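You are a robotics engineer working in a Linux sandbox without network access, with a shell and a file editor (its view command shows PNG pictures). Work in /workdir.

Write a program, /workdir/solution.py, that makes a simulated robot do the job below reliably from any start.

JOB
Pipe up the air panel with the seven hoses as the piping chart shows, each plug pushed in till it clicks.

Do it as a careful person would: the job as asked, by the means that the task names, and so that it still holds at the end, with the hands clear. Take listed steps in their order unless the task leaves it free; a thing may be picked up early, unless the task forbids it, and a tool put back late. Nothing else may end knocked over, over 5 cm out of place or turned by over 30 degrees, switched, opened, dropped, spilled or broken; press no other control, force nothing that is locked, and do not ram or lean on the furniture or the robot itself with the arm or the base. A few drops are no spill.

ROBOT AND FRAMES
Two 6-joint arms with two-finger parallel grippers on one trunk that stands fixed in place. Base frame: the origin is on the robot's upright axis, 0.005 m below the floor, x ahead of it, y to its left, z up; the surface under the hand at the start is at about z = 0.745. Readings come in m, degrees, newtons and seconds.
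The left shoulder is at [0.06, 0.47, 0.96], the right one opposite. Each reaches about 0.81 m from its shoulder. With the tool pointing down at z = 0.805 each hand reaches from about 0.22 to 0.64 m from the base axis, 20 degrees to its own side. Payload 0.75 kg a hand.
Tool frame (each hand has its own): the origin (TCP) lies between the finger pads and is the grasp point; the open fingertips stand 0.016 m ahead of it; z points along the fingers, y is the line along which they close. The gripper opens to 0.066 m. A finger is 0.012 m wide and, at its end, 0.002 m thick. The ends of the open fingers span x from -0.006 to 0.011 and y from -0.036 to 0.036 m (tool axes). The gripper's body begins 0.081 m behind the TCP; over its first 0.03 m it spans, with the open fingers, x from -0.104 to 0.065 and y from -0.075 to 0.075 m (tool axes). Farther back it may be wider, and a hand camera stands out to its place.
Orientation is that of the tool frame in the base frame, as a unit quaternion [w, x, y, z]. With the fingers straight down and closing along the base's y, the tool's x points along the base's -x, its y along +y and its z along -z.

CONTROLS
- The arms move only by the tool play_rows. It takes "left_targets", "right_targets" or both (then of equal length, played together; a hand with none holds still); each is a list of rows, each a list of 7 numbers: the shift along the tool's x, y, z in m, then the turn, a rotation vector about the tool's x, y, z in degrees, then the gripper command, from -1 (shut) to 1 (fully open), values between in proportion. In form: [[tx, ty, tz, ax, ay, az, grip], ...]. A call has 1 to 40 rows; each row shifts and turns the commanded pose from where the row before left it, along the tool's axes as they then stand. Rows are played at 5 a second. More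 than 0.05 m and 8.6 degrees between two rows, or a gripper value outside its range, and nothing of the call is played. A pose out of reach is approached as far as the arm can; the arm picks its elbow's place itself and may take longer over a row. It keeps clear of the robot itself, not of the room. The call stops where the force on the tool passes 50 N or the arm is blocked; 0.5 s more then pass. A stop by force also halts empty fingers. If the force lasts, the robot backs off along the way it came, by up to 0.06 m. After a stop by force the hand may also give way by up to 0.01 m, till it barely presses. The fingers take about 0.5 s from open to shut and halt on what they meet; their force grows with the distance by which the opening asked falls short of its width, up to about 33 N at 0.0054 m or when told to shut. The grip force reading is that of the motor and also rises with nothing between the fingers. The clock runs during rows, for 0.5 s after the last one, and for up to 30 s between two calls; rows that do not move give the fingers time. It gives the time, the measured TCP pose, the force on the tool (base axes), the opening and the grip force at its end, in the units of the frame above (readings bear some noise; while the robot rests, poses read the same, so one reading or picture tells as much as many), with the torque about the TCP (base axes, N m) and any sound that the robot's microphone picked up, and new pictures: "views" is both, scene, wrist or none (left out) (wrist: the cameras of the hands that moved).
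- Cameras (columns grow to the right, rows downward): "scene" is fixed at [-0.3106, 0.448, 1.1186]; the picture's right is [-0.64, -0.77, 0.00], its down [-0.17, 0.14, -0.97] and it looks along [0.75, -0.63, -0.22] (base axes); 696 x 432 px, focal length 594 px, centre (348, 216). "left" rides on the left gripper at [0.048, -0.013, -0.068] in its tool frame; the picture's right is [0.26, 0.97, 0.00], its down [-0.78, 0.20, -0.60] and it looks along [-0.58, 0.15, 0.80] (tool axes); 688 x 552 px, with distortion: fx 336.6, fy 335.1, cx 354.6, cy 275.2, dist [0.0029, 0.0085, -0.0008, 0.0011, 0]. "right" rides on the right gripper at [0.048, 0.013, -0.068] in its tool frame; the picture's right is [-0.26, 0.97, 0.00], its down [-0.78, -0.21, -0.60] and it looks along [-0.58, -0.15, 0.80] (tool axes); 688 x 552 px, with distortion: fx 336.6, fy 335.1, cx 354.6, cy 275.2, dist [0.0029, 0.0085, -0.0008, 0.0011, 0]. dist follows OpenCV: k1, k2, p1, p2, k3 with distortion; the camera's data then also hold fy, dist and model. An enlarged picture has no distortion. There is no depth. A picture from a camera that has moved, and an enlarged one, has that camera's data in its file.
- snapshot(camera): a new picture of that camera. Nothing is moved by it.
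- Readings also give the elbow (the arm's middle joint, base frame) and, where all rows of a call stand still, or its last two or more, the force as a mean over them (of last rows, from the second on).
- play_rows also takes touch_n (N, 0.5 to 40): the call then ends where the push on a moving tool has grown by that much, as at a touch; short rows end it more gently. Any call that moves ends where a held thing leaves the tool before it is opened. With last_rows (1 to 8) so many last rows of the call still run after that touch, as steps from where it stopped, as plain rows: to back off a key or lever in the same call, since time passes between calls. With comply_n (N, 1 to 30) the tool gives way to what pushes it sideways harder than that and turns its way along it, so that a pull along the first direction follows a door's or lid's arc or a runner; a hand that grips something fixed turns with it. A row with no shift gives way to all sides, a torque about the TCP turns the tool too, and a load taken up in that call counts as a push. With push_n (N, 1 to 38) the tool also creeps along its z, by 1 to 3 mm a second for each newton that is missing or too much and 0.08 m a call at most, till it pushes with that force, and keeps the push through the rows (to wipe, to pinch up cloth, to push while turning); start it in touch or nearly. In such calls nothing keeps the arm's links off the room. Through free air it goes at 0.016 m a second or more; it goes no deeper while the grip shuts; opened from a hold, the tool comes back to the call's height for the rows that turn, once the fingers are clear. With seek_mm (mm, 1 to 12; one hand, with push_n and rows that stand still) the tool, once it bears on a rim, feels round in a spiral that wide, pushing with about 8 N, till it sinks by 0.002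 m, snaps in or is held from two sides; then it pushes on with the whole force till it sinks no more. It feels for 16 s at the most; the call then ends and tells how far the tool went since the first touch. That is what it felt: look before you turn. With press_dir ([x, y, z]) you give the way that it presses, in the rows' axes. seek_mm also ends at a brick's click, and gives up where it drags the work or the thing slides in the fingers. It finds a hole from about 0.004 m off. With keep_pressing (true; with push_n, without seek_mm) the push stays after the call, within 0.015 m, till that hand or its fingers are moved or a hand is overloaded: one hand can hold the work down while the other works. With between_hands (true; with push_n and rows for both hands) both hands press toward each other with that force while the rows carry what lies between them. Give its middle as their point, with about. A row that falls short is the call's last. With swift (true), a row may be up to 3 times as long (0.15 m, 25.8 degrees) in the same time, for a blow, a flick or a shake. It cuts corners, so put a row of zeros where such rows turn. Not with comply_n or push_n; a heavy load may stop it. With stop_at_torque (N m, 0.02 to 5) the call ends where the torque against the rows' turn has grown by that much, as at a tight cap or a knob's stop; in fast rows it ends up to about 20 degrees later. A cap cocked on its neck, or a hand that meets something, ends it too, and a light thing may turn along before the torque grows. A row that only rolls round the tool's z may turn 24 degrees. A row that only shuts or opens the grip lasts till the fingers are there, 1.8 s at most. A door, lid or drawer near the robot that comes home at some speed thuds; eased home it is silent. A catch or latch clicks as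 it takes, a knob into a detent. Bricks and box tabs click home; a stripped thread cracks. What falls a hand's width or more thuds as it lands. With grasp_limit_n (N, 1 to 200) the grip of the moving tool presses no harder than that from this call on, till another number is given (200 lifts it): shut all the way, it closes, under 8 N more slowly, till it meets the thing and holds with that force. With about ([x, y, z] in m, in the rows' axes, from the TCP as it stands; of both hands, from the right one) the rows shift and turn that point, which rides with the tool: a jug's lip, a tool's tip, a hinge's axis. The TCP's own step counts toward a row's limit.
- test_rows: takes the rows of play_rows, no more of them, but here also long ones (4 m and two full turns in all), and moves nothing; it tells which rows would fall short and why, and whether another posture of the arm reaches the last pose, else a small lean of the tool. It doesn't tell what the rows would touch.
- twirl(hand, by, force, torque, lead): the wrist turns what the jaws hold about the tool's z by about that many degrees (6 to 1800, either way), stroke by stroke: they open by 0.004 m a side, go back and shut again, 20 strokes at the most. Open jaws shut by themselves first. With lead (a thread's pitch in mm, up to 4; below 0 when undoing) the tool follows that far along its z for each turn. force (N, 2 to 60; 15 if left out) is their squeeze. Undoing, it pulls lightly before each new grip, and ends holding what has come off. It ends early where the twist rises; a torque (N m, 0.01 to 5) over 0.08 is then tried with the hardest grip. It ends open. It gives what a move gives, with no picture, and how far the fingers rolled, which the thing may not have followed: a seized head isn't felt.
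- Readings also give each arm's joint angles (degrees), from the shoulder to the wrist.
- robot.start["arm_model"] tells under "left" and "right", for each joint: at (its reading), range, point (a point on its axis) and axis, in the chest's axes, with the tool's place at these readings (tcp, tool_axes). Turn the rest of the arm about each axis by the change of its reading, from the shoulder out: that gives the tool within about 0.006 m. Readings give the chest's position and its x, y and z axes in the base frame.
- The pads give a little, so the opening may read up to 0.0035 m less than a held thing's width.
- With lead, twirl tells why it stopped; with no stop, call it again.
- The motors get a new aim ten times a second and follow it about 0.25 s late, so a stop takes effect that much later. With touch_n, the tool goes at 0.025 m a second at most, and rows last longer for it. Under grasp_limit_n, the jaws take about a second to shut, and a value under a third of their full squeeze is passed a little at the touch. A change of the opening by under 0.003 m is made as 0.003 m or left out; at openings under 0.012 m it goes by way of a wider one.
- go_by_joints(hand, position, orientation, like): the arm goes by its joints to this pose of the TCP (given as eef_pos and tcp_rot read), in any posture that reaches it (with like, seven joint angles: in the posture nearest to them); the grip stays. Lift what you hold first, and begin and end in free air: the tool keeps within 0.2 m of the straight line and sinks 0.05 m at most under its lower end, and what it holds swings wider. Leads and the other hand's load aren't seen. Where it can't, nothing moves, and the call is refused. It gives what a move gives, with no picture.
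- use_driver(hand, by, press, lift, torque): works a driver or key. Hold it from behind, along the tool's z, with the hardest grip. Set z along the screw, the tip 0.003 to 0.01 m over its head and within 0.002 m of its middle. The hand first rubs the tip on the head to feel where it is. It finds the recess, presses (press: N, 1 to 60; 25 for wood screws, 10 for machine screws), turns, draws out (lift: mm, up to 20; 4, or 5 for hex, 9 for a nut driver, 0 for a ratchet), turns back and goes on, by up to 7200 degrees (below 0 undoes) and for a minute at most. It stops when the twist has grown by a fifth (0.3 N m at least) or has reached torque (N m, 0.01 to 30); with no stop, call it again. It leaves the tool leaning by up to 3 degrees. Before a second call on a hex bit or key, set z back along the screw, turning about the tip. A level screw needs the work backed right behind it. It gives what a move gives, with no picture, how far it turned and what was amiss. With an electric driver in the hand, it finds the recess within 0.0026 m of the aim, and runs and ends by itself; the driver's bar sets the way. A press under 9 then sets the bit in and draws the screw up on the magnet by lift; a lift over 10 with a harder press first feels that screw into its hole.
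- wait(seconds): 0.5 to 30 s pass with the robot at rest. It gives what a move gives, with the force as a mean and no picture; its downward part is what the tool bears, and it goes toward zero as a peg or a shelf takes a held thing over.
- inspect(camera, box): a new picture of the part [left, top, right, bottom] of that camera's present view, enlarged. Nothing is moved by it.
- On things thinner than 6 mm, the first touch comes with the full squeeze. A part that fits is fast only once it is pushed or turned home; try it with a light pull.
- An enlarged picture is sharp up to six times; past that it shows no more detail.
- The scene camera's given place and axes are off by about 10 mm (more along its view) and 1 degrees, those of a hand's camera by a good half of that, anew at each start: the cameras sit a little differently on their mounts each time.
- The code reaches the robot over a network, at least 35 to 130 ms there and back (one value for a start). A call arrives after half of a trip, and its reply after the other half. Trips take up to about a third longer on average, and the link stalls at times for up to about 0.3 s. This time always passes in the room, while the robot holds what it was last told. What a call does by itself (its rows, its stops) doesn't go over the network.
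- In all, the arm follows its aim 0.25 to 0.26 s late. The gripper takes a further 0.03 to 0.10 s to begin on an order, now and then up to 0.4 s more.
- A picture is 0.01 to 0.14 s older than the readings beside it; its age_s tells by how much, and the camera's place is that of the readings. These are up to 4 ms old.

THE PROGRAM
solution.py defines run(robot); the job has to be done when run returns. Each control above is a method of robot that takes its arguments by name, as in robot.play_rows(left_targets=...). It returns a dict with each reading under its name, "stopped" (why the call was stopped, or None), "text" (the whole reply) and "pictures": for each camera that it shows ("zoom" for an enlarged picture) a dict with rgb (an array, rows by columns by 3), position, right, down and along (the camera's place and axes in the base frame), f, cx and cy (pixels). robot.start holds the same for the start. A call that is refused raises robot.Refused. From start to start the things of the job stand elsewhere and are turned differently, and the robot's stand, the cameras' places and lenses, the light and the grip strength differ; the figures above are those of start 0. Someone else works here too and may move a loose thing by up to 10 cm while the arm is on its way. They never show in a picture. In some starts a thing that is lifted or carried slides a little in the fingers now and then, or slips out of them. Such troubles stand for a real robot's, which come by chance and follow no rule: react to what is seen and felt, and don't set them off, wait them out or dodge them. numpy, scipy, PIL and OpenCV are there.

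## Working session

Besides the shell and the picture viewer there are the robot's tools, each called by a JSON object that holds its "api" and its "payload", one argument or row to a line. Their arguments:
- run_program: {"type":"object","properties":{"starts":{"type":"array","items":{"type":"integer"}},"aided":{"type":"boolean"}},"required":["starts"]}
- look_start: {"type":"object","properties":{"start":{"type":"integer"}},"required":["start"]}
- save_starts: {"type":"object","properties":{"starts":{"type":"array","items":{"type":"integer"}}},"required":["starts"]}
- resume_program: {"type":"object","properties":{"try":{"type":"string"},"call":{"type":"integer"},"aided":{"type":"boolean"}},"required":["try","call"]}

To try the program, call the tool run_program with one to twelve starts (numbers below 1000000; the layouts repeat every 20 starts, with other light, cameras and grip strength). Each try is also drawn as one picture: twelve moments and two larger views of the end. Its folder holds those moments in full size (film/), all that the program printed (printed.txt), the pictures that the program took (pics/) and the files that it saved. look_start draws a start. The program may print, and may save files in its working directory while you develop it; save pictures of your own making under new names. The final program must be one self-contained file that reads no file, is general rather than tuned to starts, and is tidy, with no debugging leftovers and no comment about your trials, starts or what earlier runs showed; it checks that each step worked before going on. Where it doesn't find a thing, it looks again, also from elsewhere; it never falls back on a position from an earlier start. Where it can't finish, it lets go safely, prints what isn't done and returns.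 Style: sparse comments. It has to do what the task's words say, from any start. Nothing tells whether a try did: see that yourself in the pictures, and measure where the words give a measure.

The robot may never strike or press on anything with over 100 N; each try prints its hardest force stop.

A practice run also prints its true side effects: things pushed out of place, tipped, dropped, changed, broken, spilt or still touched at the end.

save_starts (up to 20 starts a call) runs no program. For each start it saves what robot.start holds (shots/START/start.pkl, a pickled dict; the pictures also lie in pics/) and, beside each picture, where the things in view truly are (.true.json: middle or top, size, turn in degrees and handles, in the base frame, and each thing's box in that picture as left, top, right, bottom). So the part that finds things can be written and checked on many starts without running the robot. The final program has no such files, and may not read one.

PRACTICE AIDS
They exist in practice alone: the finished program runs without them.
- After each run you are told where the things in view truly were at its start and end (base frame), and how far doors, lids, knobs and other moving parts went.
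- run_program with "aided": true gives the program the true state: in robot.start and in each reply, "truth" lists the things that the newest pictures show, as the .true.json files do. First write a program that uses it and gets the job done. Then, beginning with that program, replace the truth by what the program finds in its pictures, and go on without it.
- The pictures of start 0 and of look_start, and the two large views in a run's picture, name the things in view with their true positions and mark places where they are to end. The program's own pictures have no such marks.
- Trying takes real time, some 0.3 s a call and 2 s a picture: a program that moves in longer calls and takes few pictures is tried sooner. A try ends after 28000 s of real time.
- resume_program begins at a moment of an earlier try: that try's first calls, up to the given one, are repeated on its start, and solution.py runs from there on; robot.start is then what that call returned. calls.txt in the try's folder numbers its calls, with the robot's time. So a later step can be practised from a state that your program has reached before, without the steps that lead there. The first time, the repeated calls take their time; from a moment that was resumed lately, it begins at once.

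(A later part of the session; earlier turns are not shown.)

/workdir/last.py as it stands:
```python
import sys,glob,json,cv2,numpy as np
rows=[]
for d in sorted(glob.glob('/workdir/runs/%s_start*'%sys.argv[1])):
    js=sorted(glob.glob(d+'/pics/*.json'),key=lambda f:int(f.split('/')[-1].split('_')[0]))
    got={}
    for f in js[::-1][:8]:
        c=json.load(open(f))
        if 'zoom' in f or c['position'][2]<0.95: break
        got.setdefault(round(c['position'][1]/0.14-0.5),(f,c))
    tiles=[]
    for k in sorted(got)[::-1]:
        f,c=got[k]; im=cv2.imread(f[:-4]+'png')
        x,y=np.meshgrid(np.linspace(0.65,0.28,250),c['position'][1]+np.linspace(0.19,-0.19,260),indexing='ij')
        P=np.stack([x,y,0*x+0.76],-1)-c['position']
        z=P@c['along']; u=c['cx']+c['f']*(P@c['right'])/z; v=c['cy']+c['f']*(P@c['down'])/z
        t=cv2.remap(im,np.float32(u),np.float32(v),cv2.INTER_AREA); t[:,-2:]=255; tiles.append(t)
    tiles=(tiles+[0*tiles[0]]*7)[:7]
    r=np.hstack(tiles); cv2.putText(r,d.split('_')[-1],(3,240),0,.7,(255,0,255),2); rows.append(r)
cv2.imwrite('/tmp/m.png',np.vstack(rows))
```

View /tmp/m.png

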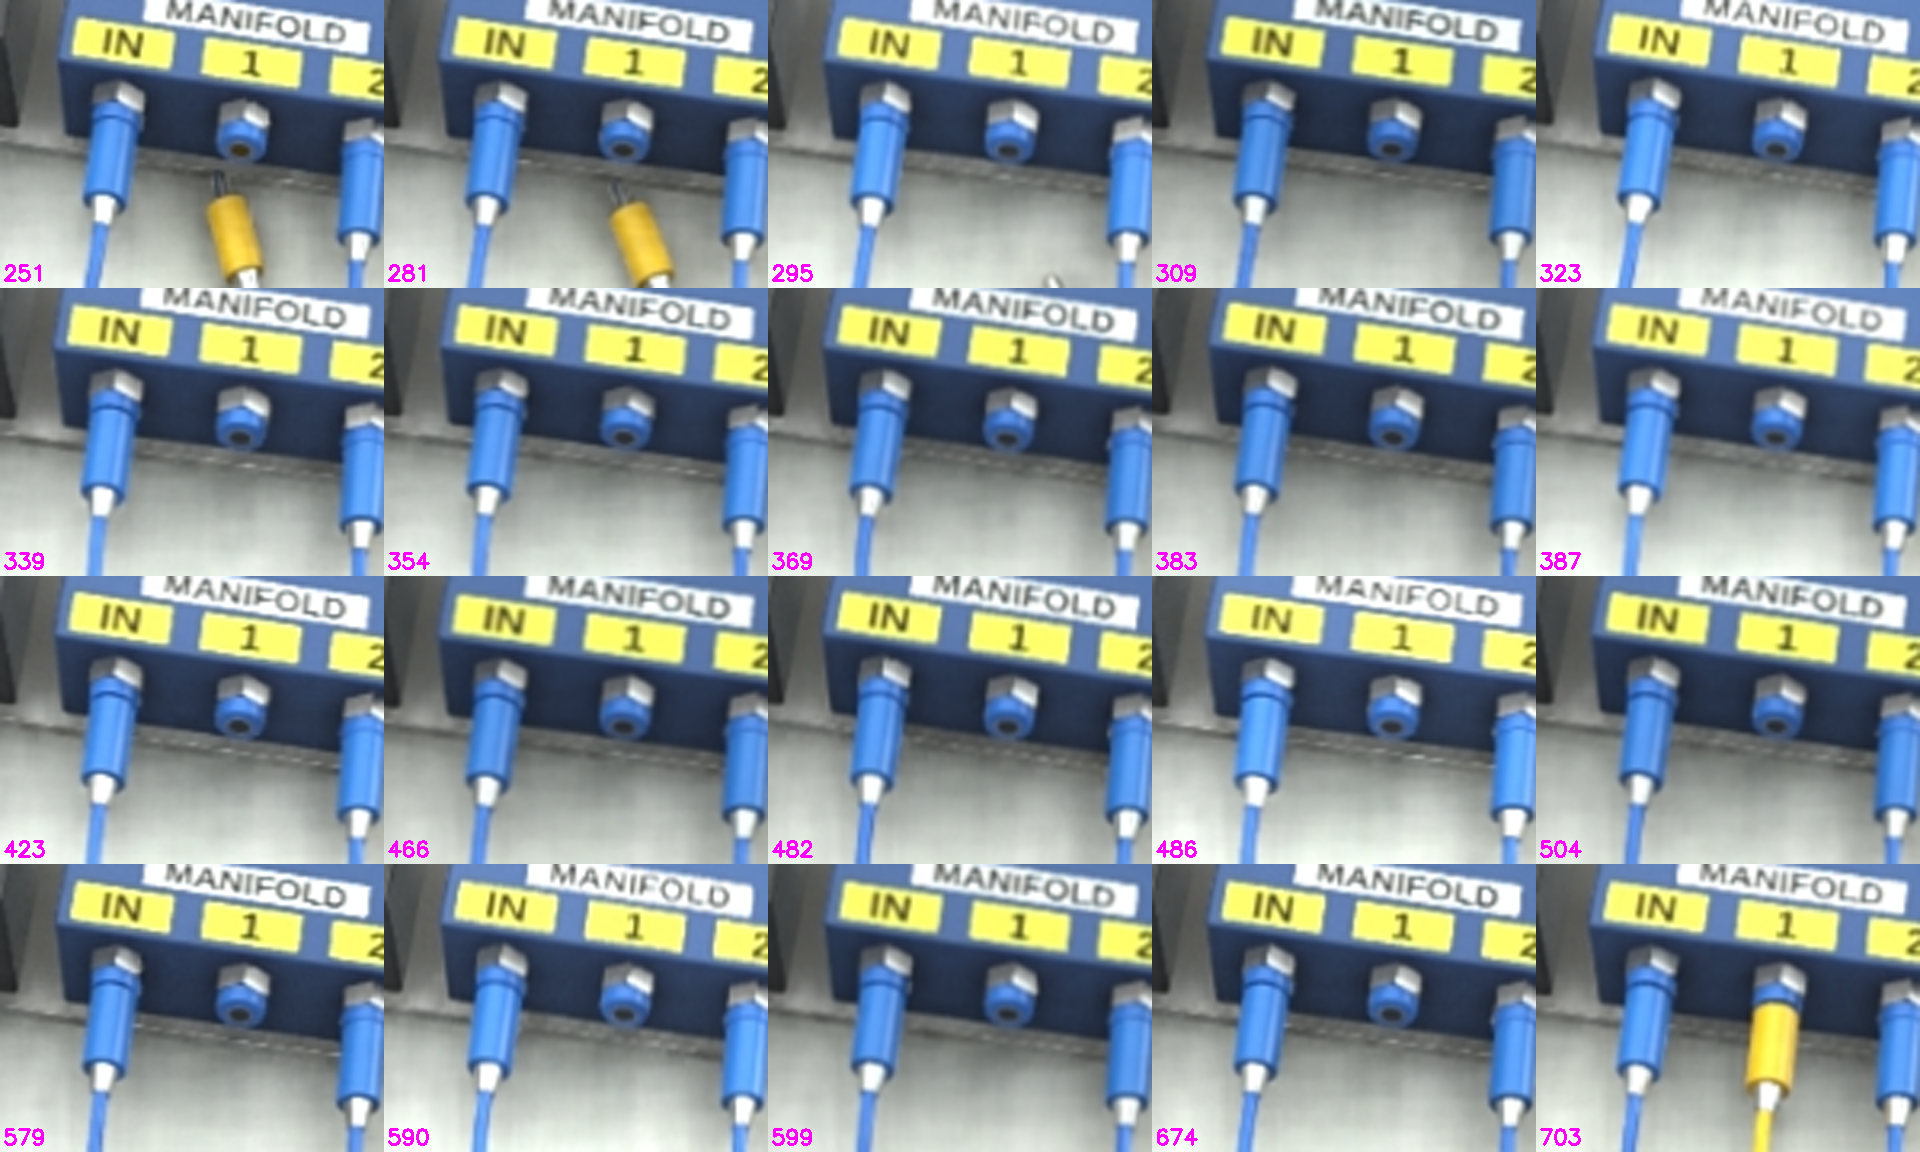

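{"api": "run_program", "payload": {
  "starts": [2016,2017,2018,2019,2020,2022]
}}

```text
start 2016: the program ran to its end; ended at 1158 s after 623 calls; force stops 0; side effects: none; picture: runs/035_start2016/film.png
truly, at the start (base frame, m): blue hose middle [0.371, -0.088, 0.734]; blue plug middle [0.481, -0.07, 0.738], turned -93.0 degrees; blue plug middle [0.49, -0.109, 0.738], turned -94.0 degrees; blue hose middle [0.359, 0.192, 0.734]; blue plug middle [0.481, 0.19, 0.738], turned -104.0 degrees; blue plug middle [0.439, 0.095, 0.738], turned -137.0 degrees; yellow hose middle [0.4, 0.277, 0.735]; yellow plug middle [0.494, 0.3, 0.738], turned -89.0 degrees; yellow plug middle [0.482, 0.236, 0.738], turned -110.0 degrees; yellow hose middle [0.34, -0.315, 0.736]; yellow plug middle [0.42, -0.285, 0.738], turned -88.0 degrees; yellow plug middle [0.435, -0.305, 0.738], turned -71.0 degrees; yellow hose middle [0.371, 0.006, 0.735]; yellow plug middle [0.458, 0.025, 0.738], turned -109.0 degrees; yellow plug middle [0.46, -0.006, 0.738], turned -80.0 degrees; red hose middle [0.29, -0.337, 0.735]
truly, at the end (base frame, m): blue hose middle [0.445, -0.003, 0.748]; blue plug middle [0.552, 0.106, 0.761], turned -93.0 degrees; blue hose middle [0.445, 0.223, 0.746]; blue plug middle [0.559, 0.235, 0.761], turned -94.0 degrees; blue plug middle [0.556, 0.179, 0.761], turned -93.0 degrees; yellow hose middle [0.463, 0.101, 0.748]; yellow plug middle [0.553, 0.142, 0.761], turned -93.0 degrees; yellow plug middle [0.549, 0.058, 0.761], turned -94.0 degrees; yellow hose middle [0.451, -0.106, 0.749]; yellow plug middle [0.541, -0.067, 0.761], turned -93.0 degrees; yellow hose middle [0.456, -0.003, 0.749]; yellow plug middle [0.547,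 0.021, 0.761], turned -94.0 degrees; yellow plug middle [0.543, -0.03, 0.761], turned -93.0 degrees; red hose middle [0.432, -0.237, 0.749]; red plug middle [0.526, -0.29, 0.762], turned -93.0 degrees; green hose middle [0.432, -0.305, 0.747]
Trying again: the plug isn't where it was
Clicked home: the blue hose from REGULATOR OUT to MANIFOLD IN
Clicked home: the blue hose from MANIFOLD 2 to VALVE P
Clicked home: the yellow hose from MANIFOLD 1 to START 1 IN
Clicked home: the yellow hose from START 1 OUT to START 2 IN
Clicked home: the yellow hose from START 2 OUT to VALVE X
Clicked home: the red hose from VALVE A to CYLINDER DOWN
Clicked home: the green hose from VALVE B to CYLINDER UP

start 2017: the program ran to its end; ended at 1081 s after 573 calls; force stops 0; side effects: none; picture: runs/035_start2017/film.png
truly, at the start (base frame, m): blue hose middle [0.43, 0.118, 0.738]; blue plug middle [0.542, 0.095, 0.737], turned -111.0 degrees; blue plug middle [0.525, 0.05, 0.737], turned -111.0 degrees; blue hose middle [0.322, 0.345, 0.734]; blue plug middle [0.431, 0.328, 0.738], turned -122.0 degrees; blue plug middle [0.428, 0.281, 0.737], turned -108.0 degrees; yellow hose middle [0.412, 0.391, 0.736]; yellow plug middle [0.492, 0.443, 0.737], turned -69.0 degrees; yellow plug middle [0.503, 0.395, 0.737], turned -70.0 degrees; yellow hose middle [0.427, -0.034, 0.734]; yellow plug middle [0.514, -0.079, 0.737], turned -131.0 degrees; yellow plug middle [0.477, -0.105, 0.737], turned -124.0 degrees; yellow hose middle [0.398, 0.21, 0.734]; yellow plug middle [0.485, 0.175, 0.737], turned -127.0 degrees; yellow plug middle [0.456, 0.137, 0.737], turned -126.0 degrees; red hose middle [0.414, -0.279, 0.734]
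truly, at the end (base frame, m): blue hose middle [0.45, 0.161, 0.746]; blue plug middle [0.547, 0.28, 0.76], turned -87.0 degrees; blue plug middle [0.555, 0.05, 0.76], turned -89.0 degrees; blue hose middle [0.429, 0.384, 0.746]; blue plug middle [0.542, 0.41, 0.761], turned -88.0 degrees; blue plug middle [0.543, 0.355, 0.761], turned -88.0 degrees; yellow hose middle [0.459, 0.276, 0.75]; yellow plug middle [0.545, 0.318, 0.761], turned -88.0 degrees; yellow plug middle [0.549, 0.233, 0.761], turned -89.0 degrees; yellow hose middle [0.467, 0.057, 0.756]; yellow plug middle [0.553, 0.108, 0.761], turned -88.0 degrees; yellow plug middle [0.557, 0.012, 0.761], turned -87.0 degrees; yellow hose middle [0.463, 0.166, 0.748]; yellow plug middle [0.55, 0.196, 0.761], turned -88.0 degrees; yellow plug middle [0.552, 0.145, 0.761], turned -88.0 degrees; red hose middle [0.461, -0.072, 0.749]
Trying again: can't get there
Trying again: can't get there
Clicked home: the blue hose from REGULATOR OUT to MANIFOLD IN
Clicked home: the blue hose from MANIFOLD 2 to VALVE P
Clicked home: the yellow hose from MANIFOLD 1 to START 1 IN
Clicked home: the yellow hose from START 1 OUT to START 2 IN
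Clicked home: the yellow hose from START 2 OUT to VALVE X
Clicked home: the red hose from VALVE A to CYLINDER DOWN
Clicked home: the green hose from VALVE B to CYLINDER UP

start 2018: the program ran to its end; ended at 987 s after 541 calls; force stops 0; side effects: none; picture: runs/035_start2018/film.png
truly, at the start (base frame, m): blue hose middle [0.371, 0.039, 0.744]; blue plug middle [0.495, 0.031, 0.747], turned -79.0 degrees; blue plug middle [0.468, 0.043, 0.746], turned -77.0 degrees; blue hose middle [0.421, 0.371, 0.742]; blue plug middle [0.547, 0.31, 0.746], turned -128.0 degrees; blue plug middle [0.467, 0.288, 0.746], turned -121.0 degrees; yellow hose middle [0.436, 0.48, 0.743]; yellow plug middle [0.529, 0.496, 0.746], turned -97.0 degrees; yellow plug middle [0.524, 0.437, 0.746], turned -104.0 degrees; yellow hose middle [0.4, -0.145, 0.743]; yellow plug middle [0.49, -0.12, 0.746], turned -89.0 degrees; yellow plug middle [0.491, -0.168, 0.746], turned -89.0 degrees; yellow hose middle [0.413, 0.262, 0.743]; yellow plug middle [0.506, 0.221, 0.746], turned -129.0 degrees; yellow plug middle [0.452, 0.18, 0.746], turned -133.0 degrees; red hose middle [0.315, -0.275, 0.742]
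truly, at the end (base frame, m): blue hose middle [0.466, 0.152, 0.754]; blue plug middle [0.561, 0.274, 0.77], turned -88.0 degrees; blue plug middle [0.566, 0.032, 0.77], turned -89.0 degrees; blue hose middle [0.446, 0.366, 0.754]; blue plug middle [0.558, 0.41, 0.77], turned -89.0 degrees; blue plug middle [0.559, 0.352, 0.771], turned -89.0 degrees; yellow hose middle [0.473, 0.267, 0.757]; yellow plug middle [0.56, 0.313, 0.771], turned -88.0 degrees; yellow plug middle [0.561, 0.224, 0.771], turned -89.0 degrees; yellow hose middle [0.478, 0.042, 0.757]; yellow plug middle [0.564, 0.093, 0.77], turned -89.0 degrees; yellow plug middle [0.567, -0.007, 0.771], turned -90.0 degrees; yellow hose middle [0.474, 0.154, 0.758]; yellow plug middle [0.563, 0.185, 0.771], turned -89.0 degrees; yellow plug middle [0.564, 0.132, 0.77], turned -89.0 degrees; red hose middle [0.47, -0.093, 0.759]
Clicked home: the blue hose from REGULATOR OUT to MANIFOLD IN
Clicked home: the blue hose from MANIFOLD 2 to VALVE P
Clicked home: the yellow hose from MANIFOLD 1 to START 1 IN
Clicked home: the yellow hose from START 1 OUT to START 2 IN
Clicked home: the yellow hose from START 2 OUT to VALVE X
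Clicked home: the red hose from VALVE A to CYLINDER DOWN
Clicked home: the green hose from VALVE B to CYLINDER UP

start 2019: the program ran to its end; ended at 1026 s after 572 calls; force stops 0; side effects: none; picture: runs/035_start2019/film.png
truly, at the start (base frame, m): blue hose middle [0.444, 0.121, 0.746]; blue plug middle [0.563, 0.115, 0.75], turned -105.0 degrees; blue plug middle [0.551, 0.069, 0.75], turned -105.0 degrees; blue hose middle [0.41, 0.285, 0.746]; blue plug middle [0.506, 0.338, 0.75], turned -87.0 degrees; blue plug middle [0.54, 0.283, 0.75], turned -79.0 degrees; yellow hose middle [0.422, 0.405, 0.746]; yellow plug middle [0.509, 0.467, 0.75], turned -66.0 degrees; yellow plug middle [0.51, 0.37, 0.75], turned -85.0 degrees; yellow hose middle [0.373, -0.087, 0.746]; yellow plug middle [0.482, -0.063, 0.75], turned -86.0 degrees; yellow plug middle [0.439, -0.142, 0.75], turned -112.0 degrees; yellow hose middle [0.385, 0.184, 0.746]; yellow plug middle [0.473, 0.188, 0.75], turned -95.0 degrees; yellow plug middle [0.476, 0.16, 0.75], turned -98.0 degrees; red hose middle [0.471, -0.238, 0.746]
truly, at the end (base frame, m): blue hose middle [0.468, 0.159, 0.758]; blue plug middle [0.562, 0.283, 0.774], turned -88.0 degrees; blue plug middle [0.57, 0.042, 0.774], turned -89.0 degrees; blue hose middle [0.443, 0.386, 0.759]; blue plug middle [0.557, 0.419, 0.774], turned -88.0 degrees; blue plug middle [0.559, 0.361, 0.774], turned -88.0 degrees; yellow hose middle [0.474, 0.276, 0.759]; yellow plug middle [0.561, 0.322, 0.774], turned -88.0 degrees; yellow plug middle [0.564, 0.233, 0.774], turned -89.0 degrees; yellow hose middle [0.481, 0.044, 0.763]; yellow plug middle [0.567, 0.102, 0.774], turned -88.0 degrees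; yellow plug middle [0.571, 0.003, 0.774], turned -87.0 degrees; yellow hose middle [0.476, 0.165, 0.76]; yellow plug middle [0.565, 0.195, 0.773], turned -89.0 degrees; yellow plug middle [0.566, 0.141, 0.774], turned -88.0 degrees; red hose middle [0.475, -0.088, 0.761]
Trying again: the plug sits askew in the fingers
Clicked home: the blue hose from REGULATOR OUT to MANIFOLD IN
Clicked home: the blue hose from MANIFOLD 2 to VALVE P
Clicked home: the yellow hose from MANIFOLD 1 to START 1 IN
Clicked home: the yellow hose from START 1 OUT to START 2 IN
Clicked home: the yellow hose from START 2 OUT to VALVE X
Clicked home: the red hose from VALVE A to CYLINDER DOWN
Clicked home: the green hose from VALVE B to CYLINDER UP

start 2020: the program ran to its end; ended at 928 s after 500 calls; force stops 0; side effects: none; picture: runs/035_start2020/film.png
truly, at the start (base frame, m): blue hose middle [0.36, -0.168, 0.748]; blue plug middle [0.478, -0.146, 0.752], turned -102.0 degrees; blue plug middle [0.469, -0.238, 0.752], turned -118.0 degrees; blue hose middle [0.314, 0.054, 0.748]; blue plug middle [0.407, 0.136, 0.752], turned -83.0 degrees; blue plug middle [0.442, -0.013, 0.752], turned -110.0 degrees; yellow hose middle [0.392, 0.091, 0.748]; yellow plug middle [0.489, 0.085, 0.752], turned -104.0 degrees; yellow plug middle [0.473, 0.059, 0.752], turned -96.0 degrees; yellow hose middle [0.377, -0.425, 0.75]; yellow plug middle [0.476, -0.399, 0.752], turned -86.0 degrees; yellow plug middle [0.451, -0.426, 0.752], turned -81.0 degrees; yellow hose middle [0.361, -0.089, 0.748]; yellow plug middle [0.43, -0.04, 0.752], turned -75.0 degrees; yellow plug middle [0.459, -0.069, 0.752], turned -68.0 degrees; red hose middle [0.331, -0.517, 0.748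]
truly, at the end (base frame, m): blue hose middle [0.396, -0.092, 0.761]; blue plug middle [0.494, 0.032, 0.777], turned -90.0 degrees; blue plug middle [0.493, -0.217, 0.776], turned -91.0 degrees; blue hose middle [0.38, 0.14, 0.762]; blue plug middle [0.496, 0.172, 0.777], turned -91.0 degrees; blue plug middle [0.496, 0.112, 0.777], turned -91.0 degrees; yellow hose middle [0.406, 0.025, 0.764]; yellow plug middle [0.496, 0.072, 0.777], turned -90.0 degrees; yellow plug middle [0.495, -0.02, 0.777], turned -91.0 degrees; yellow hose middle [0.407, -0.212, 0.762]; yellow plug middle [0.494, -0.154, 0.776], turned -90.0 degrees; yellow plug middle [0.493, -0.257, 0.777], turned -91.0 degrees; yellow hose middle [0.404, -0.086, 0.763]; yellow plug middle [0.494, -0.06, 0.777], turned -89.0 degrees; yellow plug middle [0.494, -0.114, 0.777], turned -90.0 degrees; red hose middle [0.393, -0.342, 0.76]
Clicked home: the blue hose from REGULATOR OUT to MANIFOLD IN
Clicked home: the blue hose from MANIFOLD 2 to VALVE P
Clicked home: the yellow hose from MANIFOLD 1 to START 1 IN
Clicked home: the yellow hose from START 1 OUT to START 2 IN
Clicked home: the yellow hose from START 2 OUT to VALVE X
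Clicked home: the red hose from VALVE A to CYLINDER DOWN
Clicked home: the green hose from VALVE B to CYLINDER UP

start 2022: the program ran to its end; ended at 1215 s after 623 calls; force stops 0; side effects: none; picture: runs/035_start2022/film.png
truly, at the start (base frame, m): blue hose middle [0.412, 0.1, 0.738]; blue plug middle [0.531, 0.097, 0.742], turned -103.0 degrees; blue plug middle [0.521, 0.051, 0.742], turned -103.0 degrees; blue hose middle [0.418, 0.241, 0.738]; blue plug middle [0.534, 0.273, 0.742], turned -77.0 degrees; blue plug middle [0.527, 0.25, 0.742], turned -57.0 degrees; yellow hose middle [0.423, 0.369, 0.738]; yellow plug middle [0.49, 0.434, 0.742], turned -74.0 degrees; yellow plug middle [0.525, 0.368, 0.742], turned -81.0 degrees; yellow hose middle [0.315, -0.147, 0.738]; yellow plug middle [0.395, -0.107, 0.742], turned -78.0 degrees; yellow plug middle [0.411, -0.138, 0.742], turned -81.0 degrees; yellow hose middle [0.382, 0.17, 0.74]; yellow plug middle [0.495, 0.177, 0.742], turned -85.0 degrees; yellow plug middle [0.43, 0.095, 0.742], turned -116.0 degrees; red hose middle [0.339, -0.298, 0.738]
truly, at the end (base frame, m): blue hose middle [0.457, 0.142, 0.751]; blue plug middle [0.552, 0.268, 0.767], turned -88.0 degrees; blue plug middle [0.558, 0.022, 0.767], turned -89.0 degrees; blue hose middle [0.461, 0.406, 0.767]; blue plug middle [0.55, 0.406, 0.767], turned 95.0 degrees; blue plug middle [0.552, 0.347, 0.767], turned 91.0 degrees; yellow hose middle [0.464, 0.258, 0.755]; yellow plug middle [0.552, 0.307, 0.767], turned -90.0 degrees; yellow plug middle [0.554, 0.217, 0.767], turned -89.0 degrees; yellow hose middle [0.47, 0.031, 0.752]; yellow plug middle [0.557, 0.084, 0.767], turned -89.0 degrees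; yellow plug middle [0.558, -0.018, 0.767], turned -89.0 degrees; yellow hose middle [0.468, 0.163, 0.75]; yellow plug middle [0.554, 0.177, 0.766], turned -89.0 degrees; yellow plug middle [0.556, 0.123, 0.767], turned -89.0 degrees; red hose middle [0.468, -0.128, 0.754]
Clicked home: the blue hose from REGULATOR OUT to MANIFOLD IN
Clicked home: the blue hose from MANIFOLD 2 to VALVE P
Clicked home: the yellow hose from MANIFOLD 1 to START 1 IN
Clicked home: the yellow hose from START 1 OUT to START 2 IN
Clicked home: the yellow hose from START 2 OUT to VALVE X
Clicked home: the red hose from VALVE A to CYLINDER DOWN
Clicked home: the green hose from VALVE B to CYLINDER UP
```

```bash
cd /workdir; python last.py 035; cmp solution.py runs/035_start2022/solution.py && echo same; cat runs/03[345]_*/printed.txt | grep -v "^Clicked" | sort | uniq -c
```

```text
same
      2 Trying again: can't get there
      7 Trying again: the fingers don't hold the right thing
      3 Trying again: the plug isn't where it was
      1 Trying again: the plug sits askew in the fingers
```

View /tmp/m.png

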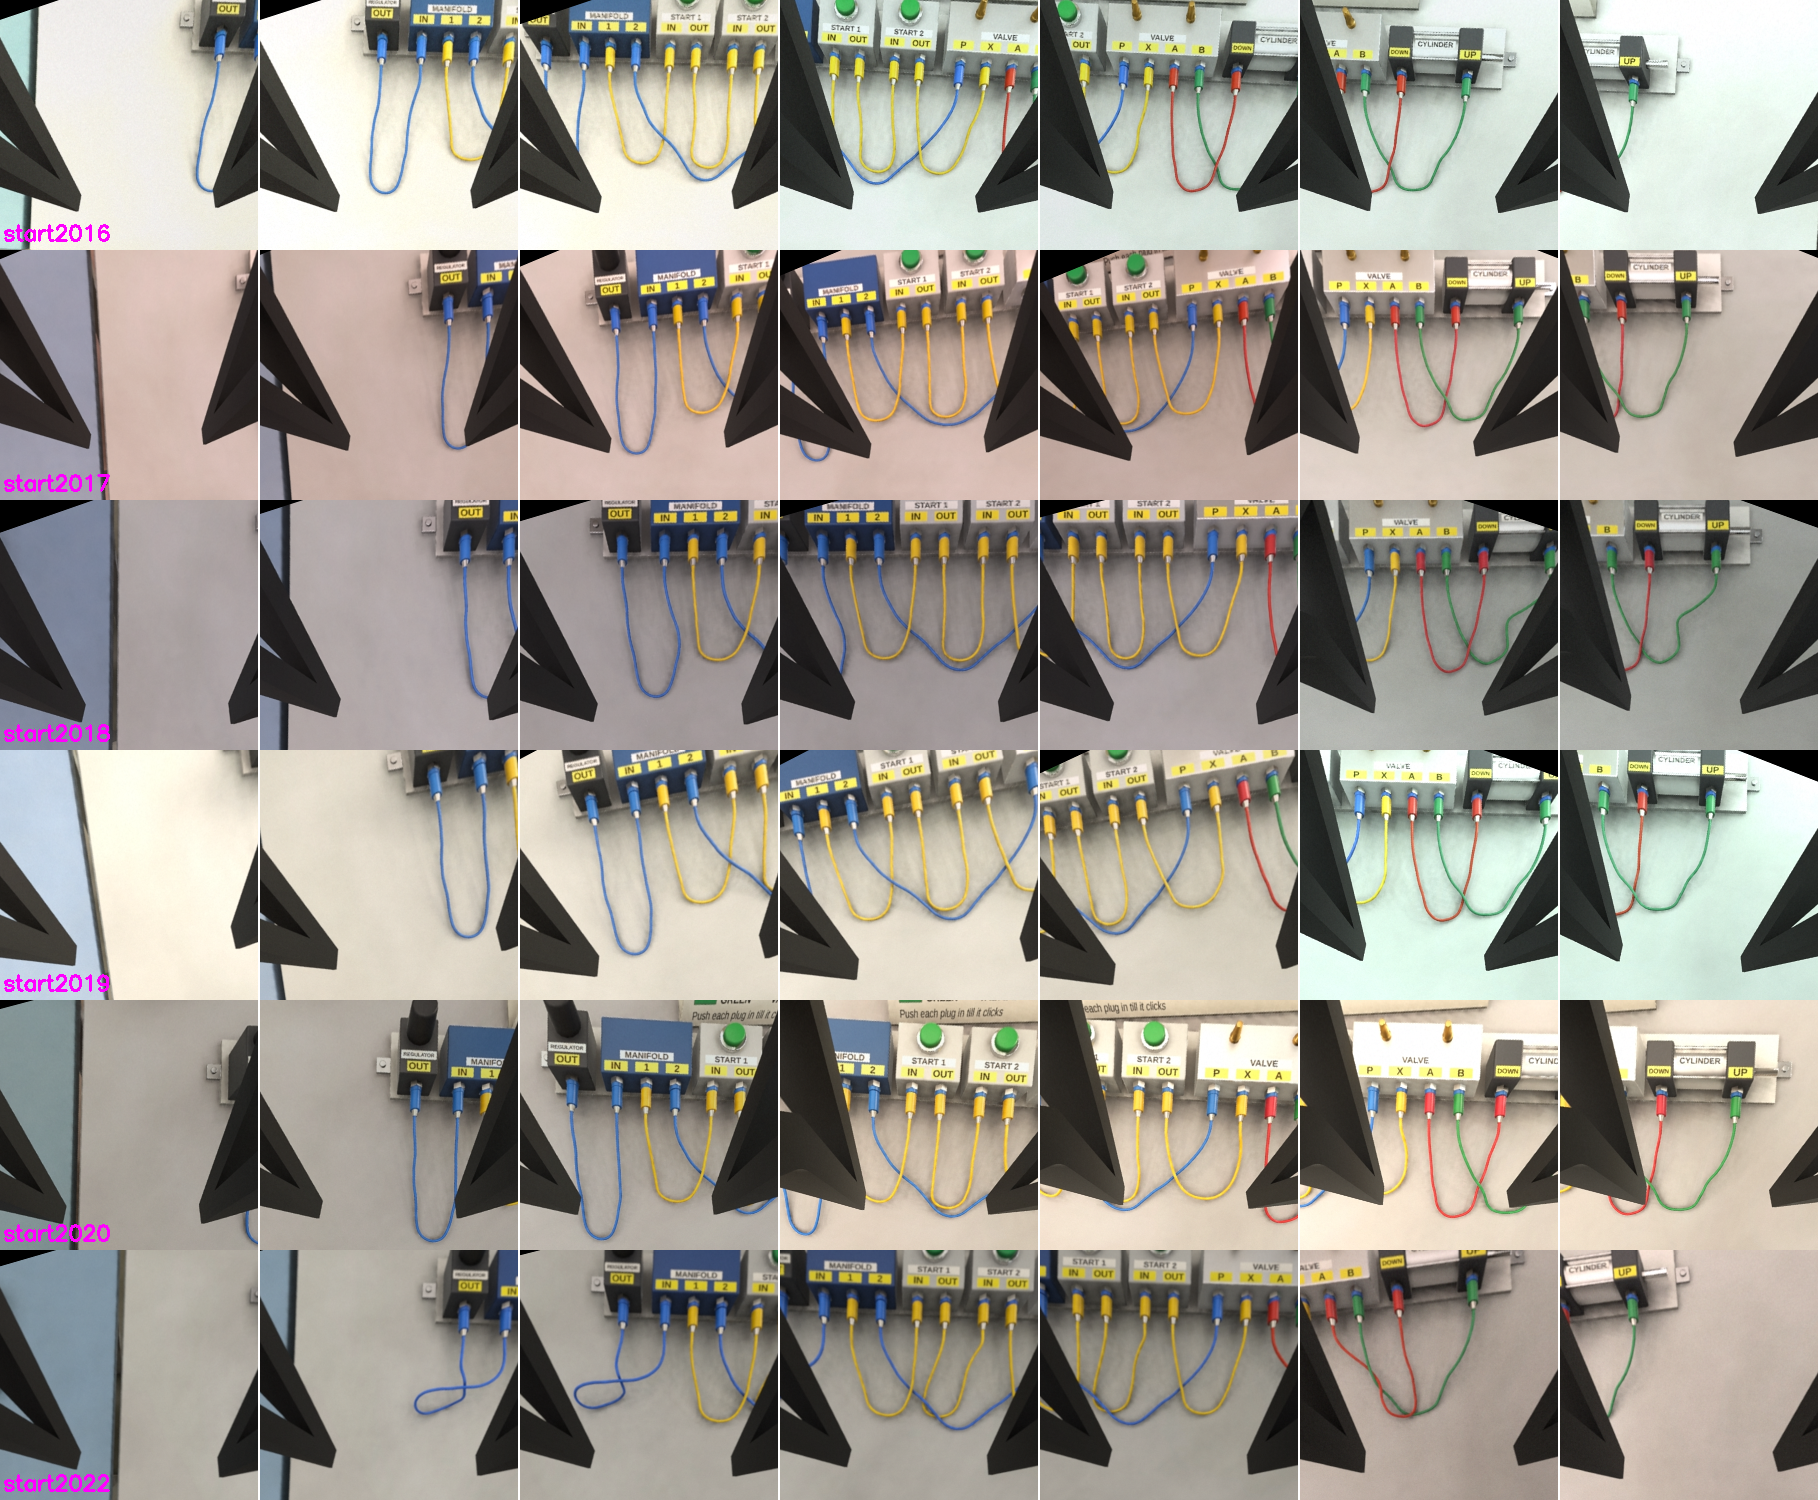

